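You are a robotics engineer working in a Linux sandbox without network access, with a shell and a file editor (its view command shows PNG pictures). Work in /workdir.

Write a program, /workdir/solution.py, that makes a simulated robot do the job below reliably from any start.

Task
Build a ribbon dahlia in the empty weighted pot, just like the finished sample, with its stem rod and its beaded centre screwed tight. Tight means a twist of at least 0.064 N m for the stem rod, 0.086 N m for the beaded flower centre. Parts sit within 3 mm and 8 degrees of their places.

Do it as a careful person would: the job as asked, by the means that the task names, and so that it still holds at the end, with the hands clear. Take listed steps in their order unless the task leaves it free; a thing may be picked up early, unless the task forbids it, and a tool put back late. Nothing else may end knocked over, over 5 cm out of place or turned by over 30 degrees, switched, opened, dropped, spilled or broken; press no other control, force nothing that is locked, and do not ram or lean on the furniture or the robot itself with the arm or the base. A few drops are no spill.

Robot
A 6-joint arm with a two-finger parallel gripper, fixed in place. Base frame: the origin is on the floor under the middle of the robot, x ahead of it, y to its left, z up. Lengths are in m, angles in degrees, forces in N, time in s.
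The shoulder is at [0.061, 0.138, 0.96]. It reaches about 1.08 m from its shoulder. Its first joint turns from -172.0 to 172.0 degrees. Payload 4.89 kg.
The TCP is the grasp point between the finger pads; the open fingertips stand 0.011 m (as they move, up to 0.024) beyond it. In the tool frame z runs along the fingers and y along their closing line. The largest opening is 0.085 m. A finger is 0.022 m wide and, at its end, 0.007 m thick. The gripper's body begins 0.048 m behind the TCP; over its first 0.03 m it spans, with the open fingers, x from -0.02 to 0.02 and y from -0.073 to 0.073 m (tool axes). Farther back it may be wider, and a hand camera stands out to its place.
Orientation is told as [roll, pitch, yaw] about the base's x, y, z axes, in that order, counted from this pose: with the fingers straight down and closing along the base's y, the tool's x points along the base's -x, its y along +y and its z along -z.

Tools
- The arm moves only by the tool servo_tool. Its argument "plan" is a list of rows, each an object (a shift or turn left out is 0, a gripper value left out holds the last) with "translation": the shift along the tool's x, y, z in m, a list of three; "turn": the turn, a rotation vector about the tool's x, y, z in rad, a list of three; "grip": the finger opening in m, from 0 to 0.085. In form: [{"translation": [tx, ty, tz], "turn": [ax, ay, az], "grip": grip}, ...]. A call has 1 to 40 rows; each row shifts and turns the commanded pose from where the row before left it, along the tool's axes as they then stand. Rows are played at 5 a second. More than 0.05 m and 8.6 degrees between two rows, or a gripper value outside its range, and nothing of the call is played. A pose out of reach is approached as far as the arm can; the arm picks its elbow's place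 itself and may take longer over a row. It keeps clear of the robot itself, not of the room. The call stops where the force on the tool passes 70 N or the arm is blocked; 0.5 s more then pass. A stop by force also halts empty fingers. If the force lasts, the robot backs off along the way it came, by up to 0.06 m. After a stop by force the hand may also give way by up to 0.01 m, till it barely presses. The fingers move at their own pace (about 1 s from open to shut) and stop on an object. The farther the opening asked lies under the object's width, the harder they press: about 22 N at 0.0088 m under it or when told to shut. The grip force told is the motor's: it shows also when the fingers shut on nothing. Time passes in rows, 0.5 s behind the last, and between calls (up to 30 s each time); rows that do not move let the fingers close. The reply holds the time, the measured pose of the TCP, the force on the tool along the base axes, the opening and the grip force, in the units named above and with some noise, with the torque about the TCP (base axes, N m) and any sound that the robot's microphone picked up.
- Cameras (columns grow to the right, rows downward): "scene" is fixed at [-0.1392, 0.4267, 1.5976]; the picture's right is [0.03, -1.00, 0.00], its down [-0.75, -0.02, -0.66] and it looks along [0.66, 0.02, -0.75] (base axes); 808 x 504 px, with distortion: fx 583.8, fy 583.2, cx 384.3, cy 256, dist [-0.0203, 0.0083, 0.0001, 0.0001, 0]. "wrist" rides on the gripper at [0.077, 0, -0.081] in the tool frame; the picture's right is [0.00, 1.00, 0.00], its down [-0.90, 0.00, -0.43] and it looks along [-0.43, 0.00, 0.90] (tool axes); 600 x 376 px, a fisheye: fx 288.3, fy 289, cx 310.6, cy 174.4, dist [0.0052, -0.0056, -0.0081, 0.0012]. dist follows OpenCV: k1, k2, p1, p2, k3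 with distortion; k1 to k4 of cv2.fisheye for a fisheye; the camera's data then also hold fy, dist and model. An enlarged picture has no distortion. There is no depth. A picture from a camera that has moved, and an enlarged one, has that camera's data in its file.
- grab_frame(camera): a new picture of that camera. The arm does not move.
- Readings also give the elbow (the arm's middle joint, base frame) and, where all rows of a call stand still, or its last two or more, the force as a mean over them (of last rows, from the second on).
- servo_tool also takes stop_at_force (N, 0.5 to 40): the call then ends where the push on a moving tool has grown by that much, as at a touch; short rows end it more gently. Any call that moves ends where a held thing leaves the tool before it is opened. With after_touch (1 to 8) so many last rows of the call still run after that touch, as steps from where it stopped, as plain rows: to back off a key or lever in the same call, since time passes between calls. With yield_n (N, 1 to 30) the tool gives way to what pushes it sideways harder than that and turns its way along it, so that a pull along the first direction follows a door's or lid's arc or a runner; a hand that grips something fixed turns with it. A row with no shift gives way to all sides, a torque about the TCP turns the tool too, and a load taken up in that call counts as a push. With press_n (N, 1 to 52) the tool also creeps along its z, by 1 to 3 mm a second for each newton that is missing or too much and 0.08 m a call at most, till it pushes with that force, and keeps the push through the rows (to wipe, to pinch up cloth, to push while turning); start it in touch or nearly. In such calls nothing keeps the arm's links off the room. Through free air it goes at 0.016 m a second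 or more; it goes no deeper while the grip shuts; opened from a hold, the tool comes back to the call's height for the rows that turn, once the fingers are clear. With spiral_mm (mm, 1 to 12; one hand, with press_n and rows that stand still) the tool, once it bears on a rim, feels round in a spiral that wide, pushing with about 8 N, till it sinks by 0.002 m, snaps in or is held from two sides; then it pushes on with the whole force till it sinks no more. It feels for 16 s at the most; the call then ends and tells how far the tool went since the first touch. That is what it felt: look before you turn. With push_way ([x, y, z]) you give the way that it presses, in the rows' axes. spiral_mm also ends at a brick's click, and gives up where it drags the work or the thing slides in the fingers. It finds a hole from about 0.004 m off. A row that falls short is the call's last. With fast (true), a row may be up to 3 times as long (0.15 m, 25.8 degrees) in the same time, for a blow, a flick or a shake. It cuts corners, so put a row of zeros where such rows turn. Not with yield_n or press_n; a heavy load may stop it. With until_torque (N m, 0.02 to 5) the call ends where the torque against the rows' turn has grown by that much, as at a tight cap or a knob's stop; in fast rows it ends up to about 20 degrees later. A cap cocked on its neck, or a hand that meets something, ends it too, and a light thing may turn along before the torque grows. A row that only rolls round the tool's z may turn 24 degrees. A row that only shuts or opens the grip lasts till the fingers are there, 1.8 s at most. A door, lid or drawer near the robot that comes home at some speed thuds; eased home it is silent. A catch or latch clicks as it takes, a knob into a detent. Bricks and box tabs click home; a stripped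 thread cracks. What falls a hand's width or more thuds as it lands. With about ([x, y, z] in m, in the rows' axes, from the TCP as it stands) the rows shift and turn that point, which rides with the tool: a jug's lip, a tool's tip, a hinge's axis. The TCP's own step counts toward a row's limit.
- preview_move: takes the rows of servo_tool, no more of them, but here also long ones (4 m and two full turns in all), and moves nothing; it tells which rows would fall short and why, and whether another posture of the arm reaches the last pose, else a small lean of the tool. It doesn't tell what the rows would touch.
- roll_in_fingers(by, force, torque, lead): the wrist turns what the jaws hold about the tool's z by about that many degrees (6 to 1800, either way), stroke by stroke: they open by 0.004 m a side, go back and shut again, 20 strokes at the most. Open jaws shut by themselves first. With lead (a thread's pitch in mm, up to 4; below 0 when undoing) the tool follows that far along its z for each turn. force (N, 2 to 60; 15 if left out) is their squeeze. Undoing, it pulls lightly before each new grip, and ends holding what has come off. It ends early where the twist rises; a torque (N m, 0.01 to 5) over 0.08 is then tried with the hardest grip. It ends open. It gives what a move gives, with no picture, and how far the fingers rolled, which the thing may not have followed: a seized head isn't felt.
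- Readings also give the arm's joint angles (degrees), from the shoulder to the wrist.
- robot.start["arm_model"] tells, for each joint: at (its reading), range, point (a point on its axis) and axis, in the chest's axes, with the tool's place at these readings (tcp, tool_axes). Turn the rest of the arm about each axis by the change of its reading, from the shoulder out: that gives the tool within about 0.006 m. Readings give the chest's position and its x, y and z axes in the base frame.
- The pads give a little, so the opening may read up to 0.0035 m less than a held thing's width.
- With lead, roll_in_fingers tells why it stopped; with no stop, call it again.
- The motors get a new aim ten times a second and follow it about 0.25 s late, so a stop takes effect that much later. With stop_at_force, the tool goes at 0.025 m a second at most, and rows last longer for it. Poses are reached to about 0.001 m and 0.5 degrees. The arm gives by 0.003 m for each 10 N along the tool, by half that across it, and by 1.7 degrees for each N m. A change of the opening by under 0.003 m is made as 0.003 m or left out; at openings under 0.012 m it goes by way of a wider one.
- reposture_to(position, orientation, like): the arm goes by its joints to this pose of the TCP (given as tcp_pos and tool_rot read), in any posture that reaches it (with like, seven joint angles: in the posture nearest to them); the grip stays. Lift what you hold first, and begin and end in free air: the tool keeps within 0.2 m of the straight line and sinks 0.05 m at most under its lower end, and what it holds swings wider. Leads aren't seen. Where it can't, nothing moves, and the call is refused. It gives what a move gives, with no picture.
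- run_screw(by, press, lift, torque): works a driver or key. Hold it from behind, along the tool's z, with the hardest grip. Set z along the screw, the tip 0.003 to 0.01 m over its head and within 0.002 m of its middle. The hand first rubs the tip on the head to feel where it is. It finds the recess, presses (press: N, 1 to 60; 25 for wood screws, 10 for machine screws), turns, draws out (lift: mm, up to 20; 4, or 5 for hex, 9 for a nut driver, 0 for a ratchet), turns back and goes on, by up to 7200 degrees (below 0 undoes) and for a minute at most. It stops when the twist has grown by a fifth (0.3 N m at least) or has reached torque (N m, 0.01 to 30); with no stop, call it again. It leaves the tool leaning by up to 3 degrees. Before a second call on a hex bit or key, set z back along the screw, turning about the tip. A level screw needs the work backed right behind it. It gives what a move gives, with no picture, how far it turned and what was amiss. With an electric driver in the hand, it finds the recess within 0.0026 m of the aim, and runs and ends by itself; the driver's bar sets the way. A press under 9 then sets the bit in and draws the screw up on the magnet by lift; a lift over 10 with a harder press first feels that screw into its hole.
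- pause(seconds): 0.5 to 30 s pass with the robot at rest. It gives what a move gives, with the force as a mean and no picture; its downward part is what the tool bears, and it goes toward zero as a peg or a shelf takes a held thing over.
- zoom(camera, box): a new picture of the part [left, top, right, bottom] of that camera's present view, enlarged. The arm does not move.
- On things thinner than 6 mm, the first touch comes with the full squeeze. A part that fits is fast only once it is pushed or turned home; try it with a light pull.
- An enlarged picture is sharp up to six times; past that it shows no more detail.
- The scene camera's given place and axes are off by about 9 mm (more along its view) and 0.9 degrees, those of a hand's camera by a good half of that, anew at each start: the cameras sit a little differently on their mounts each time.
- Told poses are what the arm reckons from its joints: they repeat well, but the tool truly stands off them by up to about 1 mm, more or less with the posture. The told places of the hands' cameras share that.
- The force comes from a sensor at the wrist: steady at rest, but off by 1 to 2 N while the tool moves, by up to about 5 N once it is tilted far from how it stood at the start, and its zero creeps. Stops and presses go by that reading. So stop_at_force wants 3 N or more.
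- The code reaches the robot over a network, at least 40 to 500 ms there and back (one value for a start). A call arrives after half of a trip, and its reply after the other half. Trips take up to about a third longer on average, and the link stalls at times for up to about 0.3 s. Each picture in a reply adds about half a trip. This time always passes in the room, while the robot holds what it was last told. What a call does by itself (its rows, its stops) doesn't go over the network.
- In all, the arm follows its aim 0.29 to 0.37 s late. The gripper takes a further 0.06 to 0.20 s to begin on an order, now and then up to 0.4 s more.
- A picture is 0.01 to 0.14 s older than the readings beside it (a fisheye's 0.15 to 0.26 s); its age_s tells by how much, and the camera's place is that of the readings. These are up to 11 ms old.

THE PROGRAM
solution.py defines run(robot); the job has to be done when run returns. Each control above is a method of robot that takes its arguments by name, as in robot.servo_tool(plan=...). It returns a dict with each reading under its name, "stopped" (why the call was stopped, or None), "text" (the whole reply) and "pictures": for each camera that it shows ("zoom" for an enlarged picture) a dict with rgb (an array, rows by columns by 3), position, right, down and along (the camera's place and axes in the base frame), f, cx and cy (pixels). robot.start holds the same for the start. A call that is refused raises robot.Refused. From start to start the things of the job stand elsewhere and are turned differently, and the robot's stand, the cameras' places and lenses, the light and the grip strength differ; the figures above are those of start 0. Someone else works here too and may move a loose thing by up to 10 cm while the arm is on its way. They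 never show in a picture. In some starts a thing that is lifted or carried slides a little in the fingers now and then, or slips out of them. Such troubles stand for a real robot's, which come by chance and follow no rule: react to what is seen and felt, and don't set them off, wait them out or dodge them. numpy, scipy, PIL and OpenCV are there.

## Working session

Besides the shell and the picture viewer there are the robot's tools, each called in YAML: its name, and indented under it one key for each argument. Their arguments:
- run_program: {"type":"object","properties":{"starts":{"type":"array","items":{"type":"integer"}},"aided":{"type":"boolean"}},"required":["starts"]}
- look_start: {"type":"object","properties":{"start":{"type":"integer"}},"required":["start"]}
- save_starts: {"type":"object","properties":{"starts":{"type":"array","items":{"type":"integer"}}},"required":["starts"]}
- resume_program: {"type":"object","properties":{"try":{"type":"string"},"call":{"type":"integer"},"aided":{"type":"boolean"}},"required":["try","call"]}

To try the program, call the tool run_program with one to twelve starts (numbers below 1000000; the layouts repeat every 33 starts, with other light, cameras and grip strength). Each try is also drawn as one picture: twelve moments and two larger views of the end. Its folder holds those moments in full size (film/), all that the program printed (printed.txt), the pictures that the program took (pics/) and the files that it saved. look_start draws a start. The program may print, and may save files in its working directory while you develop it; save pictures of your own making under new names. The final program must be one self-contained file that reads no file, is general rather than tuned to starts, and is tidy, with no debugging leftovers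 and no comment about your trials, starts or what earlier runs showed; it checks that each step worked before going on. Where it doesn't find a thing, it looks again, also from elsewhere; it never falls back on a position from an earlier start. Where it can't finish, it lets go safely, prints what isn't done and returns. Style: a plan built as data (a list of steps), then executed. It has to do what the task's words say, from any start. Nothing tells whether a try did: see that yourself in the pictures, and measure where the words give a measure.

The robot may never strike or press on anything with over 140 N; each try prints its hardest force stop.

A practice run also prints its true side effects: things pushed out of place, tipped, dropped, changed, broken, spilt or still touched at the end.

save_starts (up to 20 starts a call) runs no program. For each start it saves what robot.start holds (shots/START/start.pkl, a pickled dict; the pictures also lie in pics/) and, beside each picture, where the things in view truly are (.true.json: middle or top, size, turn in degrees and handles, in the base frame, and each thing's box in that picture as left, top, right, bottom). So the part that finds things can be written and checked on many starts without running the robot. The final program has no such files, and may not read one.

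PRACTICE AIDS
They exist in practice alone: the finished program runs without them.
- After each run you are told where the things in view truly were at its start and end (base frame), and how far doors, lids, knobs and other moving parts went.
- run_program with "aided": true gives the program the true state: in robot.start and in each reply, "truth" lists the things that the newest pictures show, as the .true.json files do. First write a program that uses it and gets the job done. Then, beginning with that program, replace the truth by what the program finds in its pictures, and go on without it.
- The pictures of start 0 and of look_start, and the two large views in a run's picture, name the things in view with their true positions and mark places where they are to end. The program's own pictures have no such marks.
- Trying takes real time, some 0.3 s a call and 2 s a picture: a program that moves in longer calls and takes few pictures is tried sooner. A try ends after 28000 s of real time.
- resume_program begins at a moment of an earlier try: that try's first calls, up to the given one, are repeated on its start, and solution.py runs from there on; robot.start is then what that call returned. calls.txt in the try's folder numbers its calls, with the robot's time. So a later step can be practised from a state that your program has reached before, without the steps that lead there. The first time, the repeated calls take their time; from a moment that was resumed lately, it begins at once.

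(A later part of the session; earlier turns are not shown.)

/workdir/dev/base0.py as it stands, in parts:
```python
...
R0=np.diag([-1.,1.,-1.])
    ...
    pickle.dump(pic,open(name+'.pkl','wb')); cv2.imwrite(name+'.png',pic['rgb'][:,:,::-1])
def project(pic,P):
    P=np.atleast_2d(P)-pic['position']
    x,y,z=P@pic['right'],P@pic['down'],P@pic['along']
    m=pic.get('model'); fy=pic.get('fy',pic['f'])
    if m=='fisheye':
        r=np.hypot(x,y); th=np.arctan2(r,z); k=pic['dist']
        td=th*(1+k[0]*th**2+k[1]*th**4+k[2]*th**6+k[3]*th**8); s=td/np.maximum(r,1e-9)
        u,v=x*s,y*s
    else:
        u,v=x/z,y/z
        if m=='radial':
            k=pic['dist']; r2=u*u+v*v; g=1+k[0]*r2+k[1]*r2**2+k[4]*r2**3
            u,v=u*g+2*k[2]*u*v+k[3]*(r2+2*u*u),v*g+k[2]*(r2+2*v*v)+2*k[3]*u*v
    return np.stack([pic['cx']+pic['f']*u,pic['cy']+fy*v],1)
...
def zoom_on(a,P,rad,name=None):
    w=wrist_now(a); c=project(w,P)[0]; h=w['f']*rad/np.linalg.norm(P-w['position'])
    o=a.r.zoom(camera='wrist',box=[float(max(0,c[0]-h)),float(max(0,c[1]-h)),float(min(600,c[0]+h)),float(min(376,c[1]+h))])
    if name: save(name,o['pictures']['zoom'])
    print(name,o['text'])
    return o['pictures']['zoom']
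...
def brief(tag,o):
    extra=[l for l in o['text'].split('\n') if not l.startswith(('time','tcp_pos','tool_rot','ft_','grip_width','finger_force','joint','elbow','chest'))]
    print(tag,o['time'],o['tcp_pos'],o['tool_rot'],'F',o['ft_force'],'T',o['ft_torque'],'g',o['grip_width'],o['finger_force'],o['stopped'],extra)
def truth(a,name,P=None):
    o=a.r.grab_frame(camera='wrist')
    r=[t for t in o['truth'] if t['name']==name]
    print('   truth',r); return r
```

run_program:
  starts: [0]

```text
start 0: the program ran to its end; ended at 80 s after 71 calls; force stops 0; side effects: none; picture: runs/007_start0/film.png
truly, at the start (base frame, m): weighted pot middle [0.598, 0.478, 0.786], turned -46.0 degrees; stem sleeve middle [0.611, 0.31, 0.789], turned -38.0 degrees; leaf collar middle [0.714, 0.215, 0.785], turned -38.0 degrees; stem sleeve middle [0.651, 0.279, 0.789], turned -38.0 degrees; leaf collar middle [0.791, 0.215, 0.785], turned -38.0 degrees; calyx middle [0.42, 0.52, 0.785], turned -47.0 degrees; largest petal ring middle [0.282, 0.732, 0.785], turned -124.0 degrees; large petal ring middle [0.473, 0.6, 0.787], turned -47.0 degrees; medium petal ring middle [0.691, 0.369, 0.789], turned -38.0 degrees; small petal ring middle [0.79, 0.303, 0.79], turned -38.0 degrees; smallest petal ring middle [0.334, 0.548, 0.779], turned 51.0 degrees; stem rod middle [0.879, 0.246, 0.862], turned -38.0 degrees; beaded flower centre middle [0.801, 0.148, 0.792], turned -38.0 degrees; stem parts board middle [0.744, 0.276, 0.769], turned -38.0 degrees
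truly, at the end (base frame, m): weighted pot middle [0.598, 0.478, 0.786], turned -46.0 degrees; stem sleeve middle [0.611, 0.31, 0.789], turned -38.0 degrees; leaf collar middle [0.714, 0.215, 0.785], turned -38.0 degrees; stem sleeve middle [0.651, 0.279, 0.789], turned -38.0 degrees; leaf collar middle [0.791, 0.215, 0.785], turned -38.0 degrees; calyx middle [0.42, 0.52, 0.785], turned -47.0 degrees; largest petal ring middle [0.282, 0.732, 0.785], turned -124.0 degrees; large petal ring middle [0.473, 0.6, 0.787], turned -47.0 degrees; medium petal ring middle [0.691, 0.369, 0.789], turned -38.0 degrees; small petal ring middle [0.79, 0.303, 0.79], turned -38.0 degrees; smallest petal ring middle [0.334, 0.548, 0.779], turned 51.0 degrees; stem rod middle [0.879, 0.246, 0.862], turned -38.0 degrees; beaded flower centre middle [0.801, 0.148, 0.792], turned -38.0 degrees; finished dahlia middle [0.865, 0.523, 0.884], turned -36.0 degrees; stem parts board middle [0.744, 0.276, 0.769], turned -38.0 degrees; petal board middle [0.391, 0.644, 0.769], turned -47.0 degrees
, 0.04] None
away 59.4 [579.5 442.6 981.9] err [ 0.9 -0.3 -0. ] [ 0.08  0.06 -0.13] [29.0, 27.3, 0.0, 79.6, 106.8, 89.9, -9.7] [0.2, 0.3, 0.4] [-0.04, 0.05, 0.0] None
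back 60.6 [ 600.6  480.6 1000.6] err [-0.1  0.  -0.6] [-0.06  0.08  0.  ] [31.0, 32.3, 0.0, 69.1, 101.2, 90.0, -7.1] [-0.1, 0.1, 0.4] [-0.01, 0.0, 0.01] None
away 61.8 [530.8 474.  963.2] err [0.8 0.4 0.2] [0.09 0.04 0.05] [33.6, 26.2, 0.0, 84.1, 110.3, 89.9, 10.2] [0.4, 0.2, 0.2] [-0.03, 0.07, 0.01] None
back 63.5 [ 600.6  480.6 1000.6] err [-0.1  0.1 -0.2] [ 0.   0.  -0.2] [31.0, 32.2, 0.0, 69.2, 101.3, 90.0, -6.9] [-0.2, 0.8, 0.6] [-0.12, -0.01, 0.01] None
away 65.0 [ 584.3  471.1 1012.9] err [ 0.2 -0.2 -0.2] [ 0.14  0.03 -0.25] [30.9, 29.2, 0.0, 72.0, 101.3, 89.9, -27.7] [0.1, 0.2, 0.8] [-0.03, 0.05, 0.01] None
back 66.4 [ 600.6  480.6 1000.6] err [0.6 0.2 0.3] [-0.06  0.08 -0.3 ] [30.9, 32.3, 0.0, 68.9, 101.2, 90.0, -6.8] [0.1, 0.2, 0.5] [-0.03, 0.01, 0.0] None
away 67.6 [596.7 521.6 980.6] err [ 0.5 -0.1  0.1] [-0.14  0.14 -0.03] [33.8, 36.5, 0.0, 65.0, 101.3, 90.0, -11.1] [0.2, 0.1, 0.2] [0.0, 0.04, 0.02] None
back 69.3 [ 600.6  480.6 1000.6] err [ 0.4 -0.5 -0.3] [ 0.14 -0.02 -0.2 ] [30.9, 32.2, 0.0, 69.2, 101.4, 89.9, -7.0] [-0.1, 0.3, 0.3] [-0.03, 0.02, 0.02] None
away 70.7 [627.7 483.4 978.3] err [ 0.6 -0.   0.1] [-0.03  0.09  0.03] [30.0, 36.2, 0.0, 65.9, 102.0, 89.9, 10.5] [0.4, 0.4, 0.7] [-0.05, 0.05, 0.01] None
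back 72.2 [ 600.6  480.6 1000.6] err [0.3 0.  0. ] [ 0.08  0.06 -0.1 ] [30.9, 32.2, 0.0, 69.1, 101.4, 89.9, -7.0] [0.2, 0.0, 0.5] [0.01, 0.07, 0.01] None
away 73.2 [586.9 487.2 970.3] err [ 0.2  0.1 -0. ] [0.   0.   0.08] [32.0, 32.4, 0.0, 73.4, 105.8, 89.9, -1.9] [0.9, 0.0, 0.7] [0.01, 0.15, 0.02] None
back 74.7 [ 600.6  480.6 1000.6] err [-0.1  0.3  0.1] [ 0.08  0.06 -0.2 ] [31.0, 32.2, 0.0, 69.1, 101.2, 90.0, -6.9] [0.0, 0.1, 0.5] [-0.03, 0.0, 0.01] None
away 75.7 [ 595.8  496.8 1007. ] err [ 0.6 -0.3 -0.2] [ 0.    0.   -0.01] [32.2, 33.1, 0.0, 66.7, 99.8, 90.0, -12.9] [0.4, 0.4, 0.5] [-0.05, 0.05, 0.02] None
back 76.7 [ 600.6  480.6 1000.6] err [ 0.5  0.6 -0.2] [0.08 0.06 0.1 ] [31.0, 32.3, 0.0, 69.0, 101.2, 89.9, -7.1] [0.2, 0.1, 0.3] [-0.01, 0.03, 0.01] None
away 78.2 [ 581.   476.7 1024.1] err [ 0.4 -0.2 -0.2] [ 0.22  0.02 -0.17] [31.4, 29.1, 0.0, 70.5, 99.7, 89.8, -36.3] [-0.2, -0.5, 0.3] [0.09, -0.02, 0.0] None
back 80.4 [ 600.6  480.6 1000.6] err [-0.1 -0.2 -0.3] [0.08 0.06 0.1 ] [30.9, 32.2, 0.0, 69.2, 101.4, 89.9, -7.1] [0.0, 0.4, 0.9] [-0.05, 0.0, 0.03] None
```

```bash
cd /workdir; cat runs/007_start0/printed.txt | cut -c1-200
```

```text
go 3.5 [ 600.  480. 1000.] err [ 1.  -0.9  0.7] [ 0.1  0.2 -0. ] [30.8, 32.1, 0.0, 69.2, 101.2, 89.8, -7.2] [0.1, 0.3, 0.5] [-0.04, 0.03, 0.01] None
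ax0 5.4 [ 600.3  480.  1000. ] err [ 0.5 -0.7  0.4] [ 0.1  0.2 -0. ] [30.8, 32.1, 0.0, 69.2, 101.3, 89.8, -7.2] [0.1, -0.4, 0.5] [0.06, 0.02, 0.01] None
ax0 6.3 [ 600.6  480.  1000. ] err [ 0.2 -0.7  0.4] [ 0.1  0.2 -0. ] [30.8, 32.1, 0.0, 69.2, 101.3, 89.8, -7.2] [0.1, -0.1, 0.2] [0.03, 0.02, 0.0] None
ax0 7.3 [ 600.9  480.  1000. ] err [-0.1 -0.7  0.4] [ 0.1  0.2 -0. ] [30.8, 32.1, 0.0, 69.2, 101.3, 89.8, -7.2] [0.2, -0.2, 0.3] [0.03, 0.04, 0.01] None
ax0 8.3 [ 601.2  480.  1000. ] err [ 0.3  0.3 -0.8] [ 0.1  0.2 -0. ] [30.8, 32.3, 0.0, 69.0, 101.3, 89.8, -7.1] [0.2, -0.2, 0.4] [0.03, 0.03, 0.01] None
ax0 9.3 [ 601.5  480.  1000. ] err [ 0.   0.2 -0.6] [ 0.1  0.2 -0. ] [30.8, 32.3, 0.0, 69.1, 101.3, 89.8, -7.2] [0.2, -0.1, 0.5] [0.01, 0.04, 0.01] None
ax0 10.2 [ 601.8  480.  1000. ] err [-0.3  0.2 -0.7] [ 0.1  0.2 -0. ] [30.8, 32.3, 0.0, 69.1, 101.3, 89.8, -7.2] [0.4, -0.4, 0.3] [0.05, 0.05, 0.01] None
ax0 11.2 [ 602.1  480.  1000. ] err [ 0.4  0.  -0.4] [ 0.1  0.2 -0. ] [30.8, 32.4, 0.0, 68.9, 101.2, 89.8, -7.2] [0.1, -0.2, 0.7] [0.02, 0.01, 0.0] None
ax0 12.2 [ 602.4  480.  1000. ] err [ 0.1  0.1 -0.5] [ 0.1  0.2 -0. ] [30.8, 32.4, 0.0, 68.9, 101.2, 89.8, -7.2] [0.0, 0.0, 0.3] [-0.01, 0.0, 0.01] None
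-ax0 13.1 [ 602.1  480.  1000. ] err [ 0.4  0.1 -0.5] [ 0.1  0.2 -0. ] [30.8, 32.4, 0.0, 68.9, 101.2, 89.8, -7.2] [0.1, 0.0, 0.5] [0.0, 0.01, 0.01] None
-ax0 14.1 [ 601.8  480.  1000. ] err [ 0.7  0.1 -0.5] [ 0.1  0.2 -0. ] [30.8, 32.4, 0.0, 68.9, 101.2, 89.8, -7.2] [0.2, -0.1, 0.6] [0.0, 0.03, 0.0] None
-ax0 15.1 [ 601.5  480.  1000. ] err [-0.1  0.  -0.4] [ 0.1  0.2 -0. ] [30.8, 32.3, 0.0, 69.1, 101.3, 89.8, -7.1] [0.3, -0.4, 0.4] [0.05, 0.05, 0.01] None
-ax0 16.1 [ 601.2  480.  1000. ] err [ 0.2 -0.1 -0.4] [ 0.1  0.2 -0. ] [30.8, 32.3, 0.0, 69.1, 101.3, 89.8, -7.2] [0.3, -0.3, 0.2] [0.03, 0.05, 0.01] None
-ax0 17.0 [ 600.9  480.  1000. ] err [ 0.5 -0.1 -0.4] [ 0.1  0.2 -0. ] [30.8, 32.3, 0.0, 69.1, 101.3, 89.8, -7.2] [0.1, -0.1, 0.3] [-0.01, 0.01, 0.01] None
-ax0 18.0 [ 600.6  480.  1000. ] err [ 0.8 -0.1 -0.4] [ 0.1  0.2 -0. ] [30.8, 32.3, 0.0, 69.1, 101.3, 89.8, -7.2] [-0.2, -0.1, 0.4] [0.01, -0.02, 0.02] None
ax1 19.0 [ 600.6  480.3 1000. ] err [ 0.8 -0.3 -0.4] [ 0.1  0.2 -0. ] [30.8, 32.3, 0.0, 69.1, 101.3, 89.8, -7.2] [-0.1, 0.0, 0.5] [-0.02, -0.01, 0.02] None
ax1 19.9 [ 600.6  480.6 1000. ] err [ 0.8 -0.7 -0.4] [ 0.1  0.2 -0. ] [30.8, 32.3, 0.0, 69.1, 101.3, 89.8, -7.2] [0.5, -0.2, 0.4] [0.01, 0.09, 0.02] None
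ax1 20.9 [ 600.6  480.9 1000. ] err [ 0.8  0.2 -0.3] [ 0.1  0.2 -0. ] [30.9, 32.4, 0.0, 68.9, 101.2, 89.8, -7.1] [0.3, -0.2, 0.8] [0.02, 0.06, 0.0] None
ax1 21.9 [ 600.6  481.2 1000. ] err [ 0.9 -0.1 -0.4] [ 0.1  0.2 -0. ] [30.9, 32.4, 0.0, 68.9, 101.2, 89.8, -7.1] [0.2, 0.0, 0.3] [-0.01, 0.05, 0.01] None
ax1 22.9 [ 600.6  481.5 1000. ] err [ 0.9 -0.4 -0.4] [ 0.1  0.2 -0. ] [30.9, 32.4, 0.0, 68.9, 101.2, 89.8, -7.1] [0.1, 0.0, 0.3] [-0.01, 0.02, 0.01] None
ax1 23.9 [ 600.6  481.8 1000. ] err [ 0.9 -0.7 -0.4] [ 0.1  0.2 -0. ] [30.9, 32.4, 0.0, 68.9, 101.2, 89.8, -7.1] [0.1, -0.2, 0.4] [0.02, 0.03, 0.02] None
ax1 24.8 [ 600.6  482.1 1000. ] err [ 0.9  0.1 -0.3] [ 0.1  0.2 -0. ] [31.0, 32.5, 0.0, 68.8, 101.2, 89.8, -7.0] [-0.6, -0.4, 0.3] [0.06, -0.06, -0.01] None
ax1 25.8 [ 600.6  482.4 1000. ] err [ 0.9 -0.2 -0.4] [ 0.1  0.2 -0. ] [31.0, 32.5, 0.0, 68.8, 101.2, 89.8, -7.0] [-0.1, -0.1, 0.2] [0.0, 0.01, 0.0] None
-ax1 26.8 [ 600.6  482.1 1000. ] err [ 0.9  0.1 -0.4] [ 0.1  0.2 -0. ] [31.0, 32.5, 0.0, 68.8, 101.2, 89.8, -7.0] [-0.3, -0.1, 0.5] [0.0, -0.03, 0.0] None
-ax1 27.7 [ 600.6  481.8 1000. ] err [ 0.9  0.4 -0.4] [ 0.1  0.2 -0. ] [31.0, 32.5, 0.0, 68.8, 101.2, 89.8, -7.0] [0.1, -0.1, 0.6] [0.01, 0.02, 0.0] None
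-ax1 28.7 [ 600.6  481.5 1000. ] err [ 0.8 -0.3 -0.5] [ 0.1  0.2 -0. ] [30.9, 32.4, 0.0, 68.9, 101.2, 89.8, -7.1] [0.2, -0.2, 0.6] [0.02, 0.05, -0.01] None
-ax1 29.7 [ 600.6  481.2 1000. ] err [ 0.8 -0.  -0.5] [ 0.1  0.2 -0. ] [30.9, 32.4, 0.0, 68.9, 101.2, 89.8, -7.1] [0.1, -0.3, 0.6] [0.04, 0.03, -0.01] None
-ax1 30.6 [ 600.6  480.9 1000. ] err [ 0.8  0.3 -0.5] [ 0.1  0.2 -0. ] [30.9, 32.4, 0.0, 68.9, 101.2, 89.8, -7.1] [-0.1, -0.3, 0.7] [0.04, 0.01, -0.01] None
-ax1 31.6 [ 600.6  480.6 1000. ] err [ 0.8  0.6 -0.5] [ 0.1  0.2 -0. ] [30.9, 32.4, 0.0, 68.9, 101.2, 89.8, -7.1] [-0.2, -0.4, 0.5] [0.05, 0.0, -0.01] None
ax2 32.6 [ 600.6  480.6 1000.3] err [ 0.8 -0.6  0.3] [ 0.1  0.2 -0. ] [30.8, 32.3, 0.0, 69.0, 101.1, 89.8, -7.1] [0.0, 0.0, 0.6] [0.0, 0.03, 0.01] None
ax2 33.6 [ 600.6  480.6 1000.6] err [ 0.8 -0.6  0. ] [ 0.1  0.2 -0. ] [30.8, 32.3, 0.0, 69.0, 101.1, 89.8, -7.1] [0.3, -0.1, 0.5] [0.01, 0.07, 0.01] None
ax2 34.5 [ 600.6  480.6 1000.9] err [ 0.8 -0.6 -0.3] [ 0.1  0.2 -0. ] [30.8, 32.3, 0.0, 69.0, 101.1, 89.8, -7.1] [0.2, 0.0, 0.1] [-0.01, 0.06, 0.01] None
ax2 35.5 [ 600.6  480.6 1001.2] err [ 0.6 -0.7  0.1] [ 0.1  0.2 -0. ] [30.8, 32.3, 0.0, 68.9, 101.0, 89.8, -7.1] [-0.2, -0.2, 0.3] [0.02, 0.0, 0.01] None
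ax2 36.5 [ 600.6  480.6 1001.5] err [ 0.6 -0.7 -0.2] [ 0.1  0.2 -0. ] [30.8, 32.3, 0.0, 68.9, 101.0, 89.8, -7.1] [-0.3, 0.2, 0.0] [-0.03, -0.02, 0.01] None
ax2 37.5 [ 600.6  480.6 1001.8] err [ 0.6 -0.7 -0.5] [ 0.1  0.2 -0. ] [30.8, 32.3, 0.0, 68.9, 101.0, 89.8, -7.1] [-0.5, 0.3, 0.4] [-0.04, -0.06, 0.01] None
ax2 38.4 [ 600.6  480.6 1002.1] err [ 0.6 -0.7 -0.8] [ 0.1  0.2 -0. ] [30.8, 32.3, 0.0, 68.9, 101.0, 89.8, -7.1] [-0.4, 0.1, 0.2] [-0.02, -0.04, 0.01] None
ax2 39.4 [ 600.6  480.6 1002.4] err [ 0.8 -0.4  0.4] [ 0.1  0.2 -0. ] [30.8, 32.2, 0.0, 68.8, 100.9, 89.8, -7.1] [-0.1, 0.3, 0.3] [-0.02, 0.01, 0.02] None
-ax2 40.4 [ 600.6  480.6 1002.1] err [ 0.8 -0.4  0.6] [ 0.1  0.2 -0. ] [30.8, 32.2, 0.0, 68.8, 100.9, 89.8, -7.1] [-0.2, 0.1, 0.3] [-0.01, -0.01, 0.01] None
-ax2 41.3 [ 600.6  480.6 1001.8] err [ 0.9 -0.5 -0.2] [ 0.1  0.2 -0. ] [30.8, 32.3, 0.0, 68.9, 101.0, 89.8, -7.1] [-0.2, 0.3, -0.2] [-0.02, -0.02, 0.01] None
-ax2 42.3 [ 600.6  480.6 1001.5] err [ 0.9 -0.5  0.1] [ 0.1  0.2 -0. ] [30.8, 32.3, 0.0, 68.9, 101.0, 89.8, -7.1] [0.0, 0.1, 0.4] [-0.01, 0.02, 0.01] None
-ax2 43.3 [ 600.6  480.6 1001.2] err [ 0.9 -0.5  0.4] [ 0.1  0.2 -0. ] [30.8, 32.3, 0.0, 68.9, 101.0, 89.8, -7.1] [0.1, -0.4, 0.5] [0.06, 0.02, 0.02] None
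-ax2 44.2 [ 600.6  480.6 1000.9] err [ 0.9 -0.3 -0.3] [ 0.1  0.2 -0. ] [30.8, 32.3, 0.0, 69.0, 101.1, 89.8, -7.1] [-0.2, 0.1, 0.5] [-0.01, -0.01, 0.02] None
-ax2 45.2 [ 600.6  480.6 1000.6] err [ 0.9 -0.3  0. ] [ 0.1  0.2 -0. ] [30.8, 32.3, 0.0, 69.0, 101.1, 89.8, -7.1] [-0.2, 0.0, 0.0] [-0.01, -0.01, 0.02] None
rx 46.2 [ 600.6  480.6 1000.6] err [ 0.9 -0.3  0. ] [-0.05  0.2   0.  ] [30.8, 32.3, 0.0, 69.0, 101.1, 89.8, -7.1] [-0.2, 0.1, 0.1] [-0.02, -0.02, 0.02] None
rx 47.2 [ 600.6  480.6 1000.6] err [ 0.9 -0.3  0. ] [-0.2  0.2  0. ] [30.8, 32.3, 0.0, 69.0, 101.1, 89.8, -7.1] [0.0, 0.4, 0.1] [-0.06, 0.01, 0.01] None
rx 48.1 [ 600.6  480.6 1000.6] err [ 0.9 -0.4  0. ] [0.15 0.21 0.  ] [30.7, 32.1, 0.0, 69.3, 101.6, 89.4, -7.3] [-0.1, -0.2, 0.1] [0.04, 0.01, 0.02] None
rx 49.1 [ 600.6  480.6 1000.6] err [ 0.9 -0.4  0.1] [-0.    0.21  0.  ] [30.7, 32.1, 0.0, 69.3, 101.6, 89.4, -7.3] [0.1, 0.4, 0.2] [-0.05, 0.05, 0.02] None
rx 50.1 [ 600.6  480.6 1000.6] err [ 0.9 -0.4  0.1] [-0.15  0.21  0.  ] [30.7, 32.1, 0.0, 69.3, 101.6, 89.4, -7.3] [0.3, 0.2, 0.6] [-0.03, 0.06, 0.02] None
rx 51.0 [ 600.6  480.6 1000.6] err [ 0.9 -0.6  0.1] [0.2  0.22 0.01] [30.5, 31.9, 0.0, 69.7, 102.0, 89.0, -7.5] [0.1, 0.1, 0.5] [-0.01, 0.02, 0.01] None
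rx 52.0 [ 600.6  480.6 1000.6] err [ 0.9 -0.5  0.1] [0.05 0.22 0.01] [30.5, 31.9, 0.0, 69.7, 102.0, 89.0, -7.4] [-0.1, 0.1, 0.5] [-0.02, 0.0, 0.01] None
rx 53.0 [ 600.6  480.6 1000.6] err [ 0.9 -0.5  0.1] [-0.1   0.22  0.01] [30.5, 31.9, 0.0, 69.7, 102.0, 89.0, -7.4] [0.0, -0.1, 0.6] [0.01, 0.02, 0.01] None
away 54.0 [ 604.4  476.6 1019.8] err [ 0.4 -0.5 -0.1] [0.01 0.14 0.1 ] [30.4, 31.8, 0.0, 66.9, 98.5, 89.9, -9.7] [0.0, 0.3, -0.2] [-0.04, 0.03, 0.01] None
back 54.9 [ 600.6  480.6 1000.6] err [ 0.3  0.3 -0.1] [-0.04  0.22  0.1 ] [30.9, 32.3, 0.0, 68.9, 101.0, 89.9, -7.1] [0.0, -0.3, 0.3] [0.04, -0.01, 0.02] None
away 56.3 [ 584.5  491.4 1039.7] err [-0.1  0.1  0.1] [ 0.    0.   -0.14] [32.4, 30.6, 0.0, 65.8, 96.5, 89.9, -24.5] [0.1, -0.3, 0.2] [0.05, 0.01, -0.01] None
back 58.3 [ 600.6  480.6 1000.6] err [ 0.4 -0.1  0.3] [0.02 0.14 0.1 ] [30.9, 32.3, 0.0, 68.9, 101.1, 89.9, -7.2] [-0.4, 0.5, 0.9] [-0.07, -0.04, 0.04] None
away 59.4 [579.5 442.6 981.9] err [ 0.9 -0.3 -0. ] [ 0.08  0.06 -0.13] [29.0, 27.3, 0.0, 79.6, 106.8, 89.9, -9.7] [0.2, 0.3, 0.4] [-0.04, 0.05, 0.0] None
back 60.6 [ 600.6  480.6 1000.6] err [-0.1  0.  -0.6] [-0.06  0.08  0.  ] [31.0, 32.3, 0.0, 69.1, 101.2, 90.0, -7.1] [-0.1, 0.1, 0.4] [-0.01, 0.0, 0.01] None
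away 61.8 [530.8 474.  963.2] err [0.8 0.4 0.2] [0.09 0.04 0.05] [33.6, 26.2, 0.0, 84.1, 110.3, 89.9, 10.2] [0.4, 0.2, 0.2] [-0.03, 0.07, 0.01] None
back 63.5 [ 600.6  480.6 1000.6] err [-0.1  0.1 -0.2] [ 0.   0.  -0.2] [31.0, 32.2, 0.0, 69.2, 101.3, 90.0, -6.9] [-0.2, 0.8, 0.6] [-0.12, -0.01, 0.01] None
away 65.0 [ 584.3  471.1 1012.9] err [ 0.2 -0.2 -0.2] [ 0.14  0.03 -0.25] [30.9, 29.2, 0.0, 72.0, 101.3, 89.9, -27.7] [0.1, 0.2, 0.8] [-0.03, 0.05, 0.01] None
back 66.4 [ 600.6  480.6 1000.6] err [0.6 0.2 0.3] [-0.06  0.08 -0.3 ] [30.9, 32.3, 0.0, 68.9, 101.2, 90.0, -6.8] [0.1, 0.2, 0.5] [-0.03, 0.01, 0.0] None
away 67.6 [596.7 521.6 980.6] err [ 0.5 -0.1  0.1] [-0.14  0.14 -0.03] [33.8, 36.5, 0.0, 65.0, 101.3, 90.0, -11.1] [0.2, 0.1, 0.2] [0.0, 0.04, 0.02] None
back 69.3 [ 600.6  480.6 1000.6] err [ 0.4 -0.5 -0.3] [ 0.14 -0.02 -0.2 ] [30.9, 32.2, 0.0, 69.2, 101.4, 89.9, -7.0] [-0.1, 0.3, 0.3] [-0.03, 0.02, 0.02] None
away 70.7 [627.7 483.4 978.3] err [ 0.6 -0.   0.1] [-0.03  0.09  0.03] [30.0, 36.2, 0.0, 65.9, 102.0, 89.9, 10.5] [0.4, 0.4, 0.7] [-0.05, 0.05, 0.01] None
back 72.2 [ 600.6  480.6 1000.6] err [0.3 0.  0. ] [ 0.08  0.06 -0.1 ] [30.9, 32.2, 0.0, 69.1, 101.4, 89.9, -7.0] [0.2, 0.0, 0.5] [0.01, 0.07, 0.01] None
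away 73.2 [586.9 487.2 970.3] err [ 0.2  0.1 -0. ] [0.   0.   0.08] [32.0, 32.4, 0.0, 73.4, 105.8, 89.9, -1.9] [0.9, 0.0, 0.7] [0.01, 0.15, 0.02] None
back 74.7 [ 600.6  480.6 1000.6] err [-0.1  0.3  0.1] [ 0.08  0.06 -0.2 ] [31.0, 32.2, 0.0, 69.1, 101.2, 90.0, -6.9] [0.0, 0.1, 0.5] [-0.03, 0.0, 0.01] None
away 75.7 [ 595.8  496.8 1007. ] err [ 0.6 -0.3 -0.2] [ 0.    0.   -0.01] [32.2, 33.1, 0.0, 66.7, 99.8, 90.0, -12.9] [0.4, 0.4, 0.5] [-0.05, 0.05, 0.02] None
back 76.7 [ 600.6  480.6 1000.6] err [ 0.5  0.6 -0.2] [0.08 0.06 0.1 ] [31.0, 32.3, 0.0, 69.0, 101.2, 89.9, -7.1] [0.2, 0.1, 0.3] [-0.01, 0.03, 0.01] None
away 78.2 [ 581.   476.7 1024.1] err [ 0.4 -0.2 -0.2] [ 0.22  0.02 -0.17] [31.4, 29.1, 0.0, 70.5, 99.7, 89.8, -36.3] [-0.2, -0.5, 0.3] [0.09, -0.02, 0.0] None
back 80.4 [ 600.6  480.6 1000.6] err [-0.1 -0.2 -0.3] [0.08 0.06 0.1 ] [30.9, 32.2, 0.0, 69.2, 101.4, 89.9, -7.1] [0.0, 0.4, 0.9] [-0.05, 0.0, 0.03] None
```

```bash
cd /workdir; cat > dev/m1.py <<'EOF'
import numpy as np, cv2, time, pickle
from scipy.spatial.transform import Rotation as Rot
UP=np.array([0,0,1.]); R0=np.diag([-1.,1.,-1.])
def unit(v): return v/np.linalg.norm(v)
def turn(axis,deg): return Rot.from_rotvec(unit(np.asarray(axis,float))*np.radians(deg)).as_matrix()
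def rpy2R(r): return Rot.from_euler('xyz',r,degrees=True).as_matrix()@R0
def hand(yaw,lean=0): return rpy2R([0,-lean,yaw])
def heading(P):
    d=np.hypot(P[0]-0.06,P[1]); return np.degrees(np.arctan2(P[1],P[0]-0.06)-np.arcsin(0.133/d))
def stretch(p,R):
    W=p-0.242*R[:,2]-[0.06,0,0.96]; q=np.arctan2(W[1],W[0])-np.arcsin(0.133/np.hypot(W[0],W[1]))
    n=np.array([-np.sin(q),np.cos(q),0]); a=unit(np.cross(R[:,2],n))
    return np.linalg.norm(W-0.1*a-0.133*n)
class Arm:
    def __init__(s,robot):
        s.r=robot; s.upd(robot.start); s.sync()
    def upd(s,o):
        s.last=o; s.p=np.array(o['tcp_pos']); s.R=rpy2R(o['tool_rot']); s.F=np.array(o['ft_force']); s.T=np.array(o['ft_torque']); return o
    def sync(s): s.cp=s.p.copy(); s.cR=s.R.copy()
    def rows(s,p,R,step=0.045,ang=8.0):
        rv=Rot.from_matrix(s.cR.T@R).as_rotvec(); d=p-s.cp
        n=max(1,int(np.ceil(np.linalg.norm(d)/step)),int(np.ceil(np.degrees(np.linalg.norm(rv))/ang)))
        out=[]; Rc=s.cR; dR=Rot.from_rotvec(rv/n).as_matrix()
        for i in range(n):
            out.append({'translation':(Rc.T@(d/n)).tolist(),'turn':(rv/n).tolist()}); Rc=Rc@dR
        s.cp,s.cR=p.copy(),R.copy()
        return out
    def play(s,rows,**kw):
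        for i in range(0,len(rows),40):
            o=s.upd(s.r.servo_tool(plan=rows[i:i+40],**kw))
            if o['stopped']: s.sync(); break
        return o
    def go(s,p,R=None,grip=None,step=0.045,ang=8.0,**kw):
        rows=s.rows(np.array(p,float),s.cR if R is None else R,step,ang)
        if grip is not None: rows[0]['grip']=grip
        return s.play(rows,**kw)
    def settle(s,p,R):
        p=np.array(p,float); o=s.go(p,R)
        for i in range(3):
            if np.abs(s.p-p).max()<0.00062 and np.abs(Rot.from_matrix(s.R@R.T).as_rotvec()).max()<0.005: break
            s.sync(); o=s.go(p,R)
        return o
    def grip(s,g): return s.play([{'grip':g}])
def save(name,pic):
    pickle.dump(pic,open(name+'.pkl','wb')); cv2.imwrite(name+'.png',pic['rgb'][:,:,::-1])
EOF
python3 - <<'EOF'
s=open('/workdir/dev/base0.py').read()
open('/workdir/dev/m1.py','a').write(s[s.index('def project'):])
EOF
cat dev/m1.py > solution.py; cat >> solution.py <<'EOF'
def stroke(a,axis,deg,opening,yaw0,lean,z,**kw):
    p=np.array([axis[0],axis[1],z])
    rows=a.rows(p,hand(yaw0+deg/2,lean),ang=24)+[{'grip':0.0}]
    a.play(rows,fast=True)
    rows=a.rows(p-[0,0,deg/360*0.001],hand(yaw0-deg/2,lean))
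    o=a.play(rows,**kw); brief('  stroke',o)
    st=o['stopped']
    return o
def run(robot):
    a=Arm(robot)
    T={t['name']:np.array(t['centre']) for t in robot.start['truth']}
    rod=T['stem rod']; pot=T['weighted pot']; L=18
    R=hand(heading(rod),L)
    a.go([rod[0],rod[1],1.0],R,grip=0.03)
    brief('at',a.settle([rod[0],rod[1],0.94],R))
    brief('grip',a.grip(0.0))
    brief('up',a.go([rod[0],rod[1],1.0],R,step=0.01))
    h=heading(pot); R=hand(h+50,L)
    a.go([pot[0],pot[1],1.0],R)
    brief('over',a.settle([pot[0],pot[1],0.987],R))
    zoom_on(a,a.p-[0,0,0.17],0.03,'a3')
    brief('in',a.go([pot[0],pot[1],0.97],R,step=0.002,stop_at_force=3))
    truth(a,'stem rod')
    z=a.p[2]
    for i in range(26):
        o=stroke(a,pot,100,0.014,h,L,z,until_torque=0.04)
        z-=100/360*0.001
        if i%4==0 or o['stopped']: truth(a,'stem rod')
        if o['stopped']: break
        a.grip(0.016)
    truth(a,'weighted pot')
    a.grip(0.016)
    brief('free',a.go([pot[0],pot[1],z],hand(h+50,L)))
    brief('grip',a.grip(0))
    brief('press',a.go([pot[0],pot[1],z-0.004],hand(h+50,L),step=0.001))
    for i in range(20):
        brief('tight',a.go([pot[0],pot[1],z-0.004],hand(h+50-5*(i+1),L)))
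        if i%4==3: truth(a,'stem rod');truth(a,'weighted pot')
    a.go([pot[0],pot[1],z])
    a.grip(0.03)
    a.go([pot[0],pot[1],1.03])
    truth(a,'stem rod');truth(a,'weighted pot')
EOF
```

```text
(no output)
```

run_program:
  starts: [0]
  aided: true

```text
start 0: the program ran to its end; ended at 76 s after 65 calls; force stops 0; side effects: none; picture: runs/008_start0/film.png
truly, at the start (base frame, m): weighted pot middle [0.598, 0.478, 0.786], turned -46.0 degrees; stem sleeve middle [0.611, 0.31, 0.789], turned -38.0 degrees; leaf collar middle [0.714, 0.215, 0.785], turned -38.0 degrees; stem sleeve middle [0.651, 0.279, 0.789], turned -38.0 degrees; leaf collar middle [0.791, 0.215, 0.785], turned -38.0 degrees; calyx middle [0.42, 0.52, 0.785], turned -47.0 degrees; largest petal ring middle [0.282, 0.732, 0.785], turned -124.0 degrees; large petal ring middle [0.473, 0.6, 0.787], turned -47.0 degrees; medium petal ring middle [0.691, 0.369, 0.789], turned -38.0 degrees; small petal ring middle [0.79, 0.303, 0.79], turned -38.0 degrees; smallest petal ring middle [0.334, 0.548, 0.779], turned 51.0 degrees; stem rod middle [0.879, 0.246, 0.862], turned -38.0 degrees; beaded flower centre middle [0.801, 0.148, 0.792], turned -38.0 degrees; stem parts board middle [0.744, 0.276, 0.769], turned -38.0 degrees
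truly, at the end (base frame, m): weighted pot middle [0.598, 0.476, 0.786], turned -50.0 degrees; stem sleeve middle [0.611, 0.31, 0.789], turned -38.0 degrees; leaf collar middle [0.714, 0.215, 0.785], turned -38.0 degrees; stem sleeve middle [0.651, 0.279, 0.789], turned -38.0 degrees; leaf collar middle [0.791, 0.215, 0.785], turned -38.0 degrees; calyx middle [0.42, 0.52, 0.785], turned -47.0 degrees; largest petal ring middle [0.282, 0.732, 0.785], turned -124.0 degrees; large petal ring middle [0.473, 0.6, 0.787], turned -47.0 degrees; medium petal ring middle [0.691, 0.369, 0.789], turned -38.0 degrees; small petal ring middle [0.79, 0.303, 0.79], turned -38.0 degrees; smallest petal ring middle [0.334, 0.548, 0.779], turned 51.0 degrees; stem rod middle [0.598, 0.476, 0.901], turned -102.0 degrees; beaded flower centre middle [0.801, 0.148, 0.792], turned -38.0 degrees; finished dahlia middle [0.865, 0.523, 0.884], turned -36.0 degrees; stem parts board middle [0.744, 0.276, 0.769], turned -38.0 degrees; petal board middle [0.391, 0.644, 0.769], turned -47.0 degrees
1] [-0.2, -18.3, 31.6] F [-0.8, -3.2, 6.9] T [0.02, -0.3, -0.02] g 0.0059 19.8 None []
tight 62.6 [0.5988, 0.4774, 0.979] [-0.1, -18.4, 26.6] F [1.3, -2.3, 7.7] T [-0.03, -0.18, -0.01] g 0.0059 20.3 None []
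tight 63.6 [0.5987, 0.4773, 0.979] [-0.1, -18.5, 21.7] F [1.3, -2.4, 7.9] T [-0.04, -0.07, 0.01] g 0.0059 20.4 None []
   truth [{'name': 'stem rod', 'centre': [0.598, 0.476, 0.901], 'size': [0.019, 0.019, 0.184], 'yaw': -63.0, 'tilt': 0, 'foot_top_z': [0.809, 0.993]}]
   truth [{'name': 'weighted pot', 'centre': [0.598, 0.476, 0.786], 'size': [0.106, 0.106, 0.052], 'yaw': -50.0, 'tilt': 0, 'foot_top_z': [0.76, 0.812]}]
tight 64.9 [0.5986, 0.4775, 0.9791] [-0.2, -18.5, 16.5] F [0.8, -3.0, 7.3] T [-0.05, -0.05, 0.01] g 0.0059 20.7 None []
tight 65.9 [0.5987, 0.4775, 0.9791] [-0.1, -18.4, 11.7] F [1.8, -2.8, 7.2] T [-0.05, -0.12, 0.0] g 0.0059 20.5 None []
tight 66.8 [0.5989, 0.4771, 0.979] [-0.1, -18.3, 6.4] F [1.0, -3.2, 8.0] T [-0.01, -0.07, 0.02] g 0.0059 20.8 None []
tight 67.8 [0.5987, 0.4771, 0.979] [-0.1, -18.5, 1.7] F [0.8, -3.0, 7.6] T [-0.04, -0.03, 0.02] g 0.0059 20.0 None []
   truth [{'name': 'stem rod', 'centre': [0.598, 0.477, 0.901], 'size': [0.019, 0.019, 0.184], 'yaw': -82.0, 'tilt': 0, 'foot_top_z': [0.809, 0.993]}]
   truth [{'name': 'weighted pot', 'centre': [0.598, 0.476, 0.786], 'size': [0.106, 0.106, 0.052], 'yaw': -50.0, 'tilt': 0, 'foot_top_z': [0.76, 0.812]}]
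tight 69.1 [0.5988, 0.4771, 0.979] [-0.2, -18.4, -3.2] F [1.3, -2.9, 7.4] T [-0.05, -0.11, 0.0] g 0.0059 20.9 None []
tight 70.0 [0.5982, 0.477, 0.9787] [-0.2, -18.6, -8.4] F [1.3, -2.4, 7.3] T [-0.08, 0.03, -0.01] g 0.0059 21.2 None []
tight 71.0 [0.5985, 0.4772, 0.9787] [-0.2, -18.4, -13.6] F [1.3, -3.9, 8.0] T [-0.1, -0.02, 0.01] g 0.0059 21.3 None []
tight 72.0 [0.5983, 0.4768, 0.9786] [-0.1, -18.5, -18.4] F [1.4, -3.3, 7.9] T [-0.03, 0.09, 0.01] g 0.0059 20.8 None []
   truth [{'name': 'stem rod', 'centre': [0.598, 0.477, 0.901], 'size': [0.019, 0.019, 0.184], 'yaw': -102.0, 'tilt': 0, 'foot_top_z': [0.809, 0.993]}]
   truth [{'name': 'weighted pot', 'centre': [0.598, 0.476, 0.786], 'size': [0.106, 0.106, 0.052], 'yaw': -50.0, 'tilt': 0, 'foot_top_z': [0.76, 0.812]}]
   truth [{'name': 'stem rod', 'centre': [0.598, 0.476, 0.901], 'size': [0.019, 0.019, 0.184], 'yaw': -102.0, 'tilt': 0, 'foot_top_z': [0.809, 0.993]}]
   truth [{'name': 'weighted pot', 'centre': [0.598, 0.476, 0.786], 'size': [0.106, 0.106, 0.052], 'yaw': -50.0, 'tilt': 0, 'foot_top_z': [0.76, 0.812]}]
```

```bash
cd /workdir; cat runs/008_start0/printed.txt | sed "s/'size': [^]]*], //; s/'mean force[^]]*]'//" | cut -c1-220
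```

```text
at 3.7 [0.8791, 0.2454, 0.9404] [0.0, -18.0, 8.0] F [-0.3, 0.3, -0.5] T [-0.04, -0.06, -0.01] g 0.0297 0.1 None []
grip 5.3 [0.8792, 0.2455, 0.94] [0.0, -18.0, 8.0] F [-0.7, 0.1, -0.5] T [0.04, -0.1, 0.0] g 0.0059 20.0 None []
up 7.5 [0.8789, 0.2455, 1.0] [-0.1, -18.0, 8.0] F [-0.9, -0.3, -1.6] T [0.04, -0.17, -0.01] g 0.0059 20.4 None []
over 11.2 [0.5978, 0.4777, 0.9872] [-0.2, -18.1, 81.2] F [-1.7, -0.6, -0.5] T [0.11, -0.23, -0.04] g 0.0059 20.7 None []
a3 7.42 times; it has an f, cx and cy of its own
in 13.1 [0.5977, 0.4779, 0.9806] [-0.1, -18.3, 81.2] F [-1.3, 1.3, 0.8] T [0.2, -0.14, -0.02] g 0.0059 20.8 stopped in row 6: the force on the tool changed by as much as was asked; the commanded pose now lies on the row'
   truth [{'name': 'stem rod', 'centre': [0.598, 0.477, 0.902], 'yaw': 36.0, 'tilt': 0, 'foot_top_z': [0.81, 0.994]}]
  stroke 18.6 [0.5982, 0.4774, 0.9803] [-0.3, -18.2, -19.2] F [0.7, -0.8, -4.2] T [-0.03, 0.04, 0.02] g 0.0059 20.6 None []
   truth [{'name': 'stem rod', 'centre': [0.598, 0.477, 0.902], 'yaw': -64.0, 'tilt': 0, 'foot_top_z': [0.81, 0.994]}]
  stroke 26.2 [0.5983, 0.4773, 0.981] [-0.3, -18.0, -19.3] F [0.8, -1.1, -0.2] T [-0.03, 0.03, -0.01] g 0.0059 21.3 None []
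  stroke 33.5 [0.5985, 0.4772, 0.9808] [-0.3, -18.1, -19.5] F [1.3, -1.3, -0.5] T [0.03, 0.04, 0.01] g 0.0059 20.2 None []
  stroke 40.6 [0.5983, 0.4771, 0.981] [-0.3, -18.0, -19.5] F [0.7, -1.1, -0.2] T [-0.07, -0.11, 0.01] g 0.0059 20.5 None []
  stroke 45.4 [0.5985, 0.4778, 0.981] [0.2, -17.7, 73.1] F [-3.0, -0.5, -0.1] T [-0.02, -0.23, -0.05] g 0.0059 20.7 stopped in row 3: the torque grew by the amount asked; the commanded pose is now the measured one ['stop
   truth [{'name': 'stem rod', 'centre': [0.598, 0.476, 0.901], 'yaw': -4.0, 'tilt': 0, 'foot_top_z': [0.809, 0.993]}]
   truth [{'name': 'weighted pot', 'centre': [0.598, 0.476, 0.786], 'yaw': -50.0, 'tilt': 0, 'foot_top_z': [0.76, 0.812]}]
free 48.1 [0.598, 0.4777, 0.9796] [-0.2, -18.3, 81.7] F [-1.6, -0.5, 0.3] T [0.07, -0.22, -0.05] g 0.0161 0.0 None []
grip 49.4 [0.5979, 0.4778, 0.9794] [-0.1, -18.3, 81.7] F [-1.7, -0.2, 0.6] T [0.05, -0.09, -0.03] g 0.0059 21.0 None []
press 51.2 [0.5978, 0.4777, 0.9794] [-0.1, -18.4, 81.7] F [-2.2, -0.1, 8.1] T [-0.01, -0.06, -0.05] g 0.0059 20.8 None []
tight 52.2 [0.598, 0.4777, 0.9794] [-0.1, -18.3, 76.5] F [-2.2, 0.0, 8.3] T [0.01, -0.07, -0.04] g 0.0059 20.7 None []
tight 53.1 [0.5981, 0.4776, 0.9794] [-0.1, -18.4, 71.6] F [-2.2, -0.1, 8.2] T [0.04, -0.13, -0.04] g 0.0059 21.2 None []
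tight 54.1 [0.5982, 0.4778, 0.9793] [-0.1, -18.2, 66.6] F [-2.3, -0.8, 8.1] T [0.01, -0.14, -0.04] g 0.0059 21.0 None []
tight 55.1 [0.5982, 0.4776, 0.9793] [-0.1, -18.3, 61.8] F [-1.4, -0.9, 8.6] T [0.13, -0.15, -0.02] g 0.0059 20.6 None []
   truth [{'name': 'stem rod', 'centre': [0.598, 0.476, 0.901], 'yaw': -24.0, 'tilt': 0, 'foot_top_z': [0.809, 0.993]}]
   truth [{'name': 'weighted pot', 'centre': [0.598, 0.476, 0.786], 'yaw': -50.0, 'tilt': 0, 'foot_top_z': [0.76, 0.812]}]
tight 56.3 [0.5984, 0.4775, 0.9793] [-0.1, -18.3, 56.8] F [-1.9, -0.4, 8.5] T [0.08, -0.15, -0.03] g 0.0059 20.8 None []
tight 57.3 [0.5987, 0.4776, 0.9792] [0.0, -18.3, 51.8] F [-2.1, -1.0, 8.5] T [0.1, -0.09, -0.02] g 0.0059 20.7 None []
tight 58.3 [0.5987, 0.4776, 0.9791] [-0.1, -18.4, 46.5] F [-1.7, -0.9, 8.5] T [0.0, -0.09, -0.02] g 0.0059 21.2 None []
tight 59.3 [0.5986, 0.4776, 0.9791] [-0.2, -18.4, 41.7] F [0.0, -3.2, 7.8] T [0.1, -0.07, 0.0] g 0.0059 20.0 None []
   truth [{'name': 'stem rod', 'centre': [0.598, 0.476, 0.901], 'yaw': -44.0, 'tilt': 0, 'foot_top_z': [0.809, 0.993]}]
   truth [{'name': 'weighted pot', 'centre': [0.598, 0.476, 0.786], 'yaw': -50.0, 'tilt': 0, 'foot_top_z': [0.76, 0.812]}]
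tight 60.6 [0.5987, 0.4775, 0.9791] [-0.1, -18.4, 36.6] F [0.1, -2.7, 7.8] T [0.03, 0.0, 0.0] g 0.0059 20.1 None []
tight 61.6 [0.5989, 0.4778, 0.9791] [-0.2, -18.3, 31.6] F [-0.8, -3.2, 6.9] T [0.02, -0.3, -0.02] g 0.0059 19.8 None []
tight 62.6 [0.5988, 0.4774, 0.979] [-0.1, -18.4, 26.6] F [1.3, -2.3, 7.7] T [-0.03, -0.18, -0.01] g 0.0059 20.3 None []
tight 63.6 [0.5987, 0.4773, 0.979] [-0.1, -18.5, 21.7] F [1.3, -2.4, 7.9] T [-0.04, -0.07, 0.01] g 0.0059 20.4 None []
   truth [{'name': 'stem rod', 'centre': [0.598, 0.476, 0.901], 'yaw': -63.0, 'tilt': 0, 'foot_top_z': [0.809, 0.993]}]
   truth [{'name': 'weighted pot', 'centre': [0.598, 0.476, 0.786], 'yaw': -50.0, 'tilt': 0, 'foot_top_z': [0.76, 0.812]}]
tight 64.9 [0.5986, 0.4775, 0.9791] [-0.2, -18.5, 16.5] F [0.8, -3.0, 7.3] T [-0.05, -0.05, 0.01] g 0.0059 20.7 None []
tight 65.9 [0.5987, 0.4775, 0.9791] [-0.1, -18.4, 11.7] F [1.8, -2.8, 7.2] T [-0.05, -0.12, 0.0] g 0.0059 20.5 None []
tight 66.8 [0.5989, 0.4771, 0.979] [-0.1, -18.3, 6.4] F [1.0, -3.2, 8.0] T [-0.01, -0.07, 0.02] g 0.0059 20.8 None []
tight 67.8 [0.5987, 0.4771, 0.979] [-0.1, -18.5, 1.7] F [0.8, -3.0, 7.6] T [-0.04, -0.03, 0.02] g 0.0059 20.0 None []
   truth [{'name': 'stem rod', 'centre': [0.598, 0.477, 0.901], 'yaw': -82.0, 'tilt': 0, 'foot_top_z': [0.809, 0.993]}]
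   truth [{'name': 'weighted pot', 'centre': [0.598, 0.476, 0.786], 'yaw': -50.0, 'tilt': 0, 'foot_top_z': [0.76, 0.812]}]
tight 69.1 [0.5988, 0.4771, 0.979] [-0.2, -18.4, -3.2] F [1.3, -2.9, 7.4] T [-0.05, -0.11, 0.0] g 0.0059 20.9 None []
tight 70.0 [0.5982, 0.477, 0.9787] [-0.2, -18.6, -8.4] F [1.3, -2.4, 7.3] T [-0.08, 0.03, -0.01] g 0.0059 21.2 None []
tight 71.0 [0.5985, 0.4772, 0.9787] [-0.2, -18.4, -13.6] F [1.3, -3.9, 8.0] T [-0.1, -0.02, 0.01] g 0.0059 21.3 None []
tight 72.0 [0.5983, 0.4768, 0.9786] [-0.1, -18.5, -18.4] F [1.4, -3.3, 7.9] T [-0.03, 0.09, 0.01] g 0.0059 20.8 None []
   truth [{'name': 'stem rod', 'centre': [0.598, 0.477, 0.901], 'yaw': -102.0, 'tilt': 0, 'foot_top_z': [0.809, 0.993]}]
   truth [{'name': 'weighted pot', 'centre': [0.598, 0.476, 0.786], 'yaw': -50.0, 'tilt': 0, 'foot_top_z': [0.76, 0.812]}]
   truth [{'name': 'stem rod', 'centre': [0.598, 0.476, 0.901], 'yaw': -102.0, 'tilt': 0, 'foot_top_z': [0.809, 0.993]}]
   truth [{'name': 'weighted pot', 'centre': [0.598, 0.476, 0.786], 'yaw': -50.0, 'tilt': 0, 'foot_top_z': [0.76, 0.812]}]
```

```bash
cd /workdir; cat dev/m1.py > solution.py; cat >> solution.py <<'EOF'
def tw(a): return -a.T@a.R[:,2]
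def stroke(a,axis,deg,yaw0,lean,z,press=0.0025,**kw):
    p=np.array([axis[0],axis[1],z]); ang=23 if lean==0 else 8.4
    rows=a.rows(p,hand(yaw0+deg/2,lean),ang=ang)+[{},{'grip':0.0}]+a.rows(p-[0,0,press],a.cR)
    o=a.play(rows); t0=tw(a); f0=a.F[2]
    o=a.play(a.rows(a.cp,hand(yaw0,lean),ang=ang)+a.rows(a.cp,hand(yaw0-deg/2,lean),ang=ang),**kw)
    print('  stroke %.1f'%o['time'],o['tcp_pos'],o['tool_rot'],'tw %.3f %.3f'%(t0,tw(a)),f0,o['ft_force'],o['ft_torque'],o['grip_width'],(o['stopped'] or '')[:50])
    return o
def back(a,axis,z,yaw0,lean,g):
    a.play(a.rows(np.array([axis[0],axis[1],z]),a.cR)+[{'grip':g}]+a.rows(np.array([axis[0],axis[1],z]),hand(yaw0,lean),ang=23 if lean==0 else 8.4))
def run(robot):
    a=Arm(robot)
    TT=robot.start['truth']
    T={t['name']:np.array(t['centre']) for t in TT}
    rod=T['stem rod']; pot=T['weighted pot']; L=0
    R=hand(heading(rod),L)
    a.go([rod[0],rod[1],1.0],R,grip=0.03)
    brief('at',a.settle([rod[0],rod[1],0.945],R))
    brief('grip',a.grip(0.0))
    brief('up',a.go([rod[0],rod[1],1.0],R,step=0.01))
    h=heading(pot); R=hand(h+140,L)
    a.go([pot[0],pot[1],1.0],R)
    brief('over',a.settle([pot[0],pot[1],0.992],R))
    brief('in',a.go([pot[0],pot[1],0.975],R,step=0.002,stop_at_force=3))
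    truth(a,'stem rod')
    z=a.p[2]
    for i in range(10):
        o=stroke(a,pot,280,h,L,z,until_torque=0.09)
        if o['stopped'] or i>6: truth(a,'stem rod');truth(a,'weighted pot')
        back(a,pot,z,h,L,0.018)
    a.go([pot[0],pot[1],1.03],hand(h),grip=0.03)
    truth(a,'stem rod');truth(a,'weighted pot')
EOF
```

```text
(no output)
```

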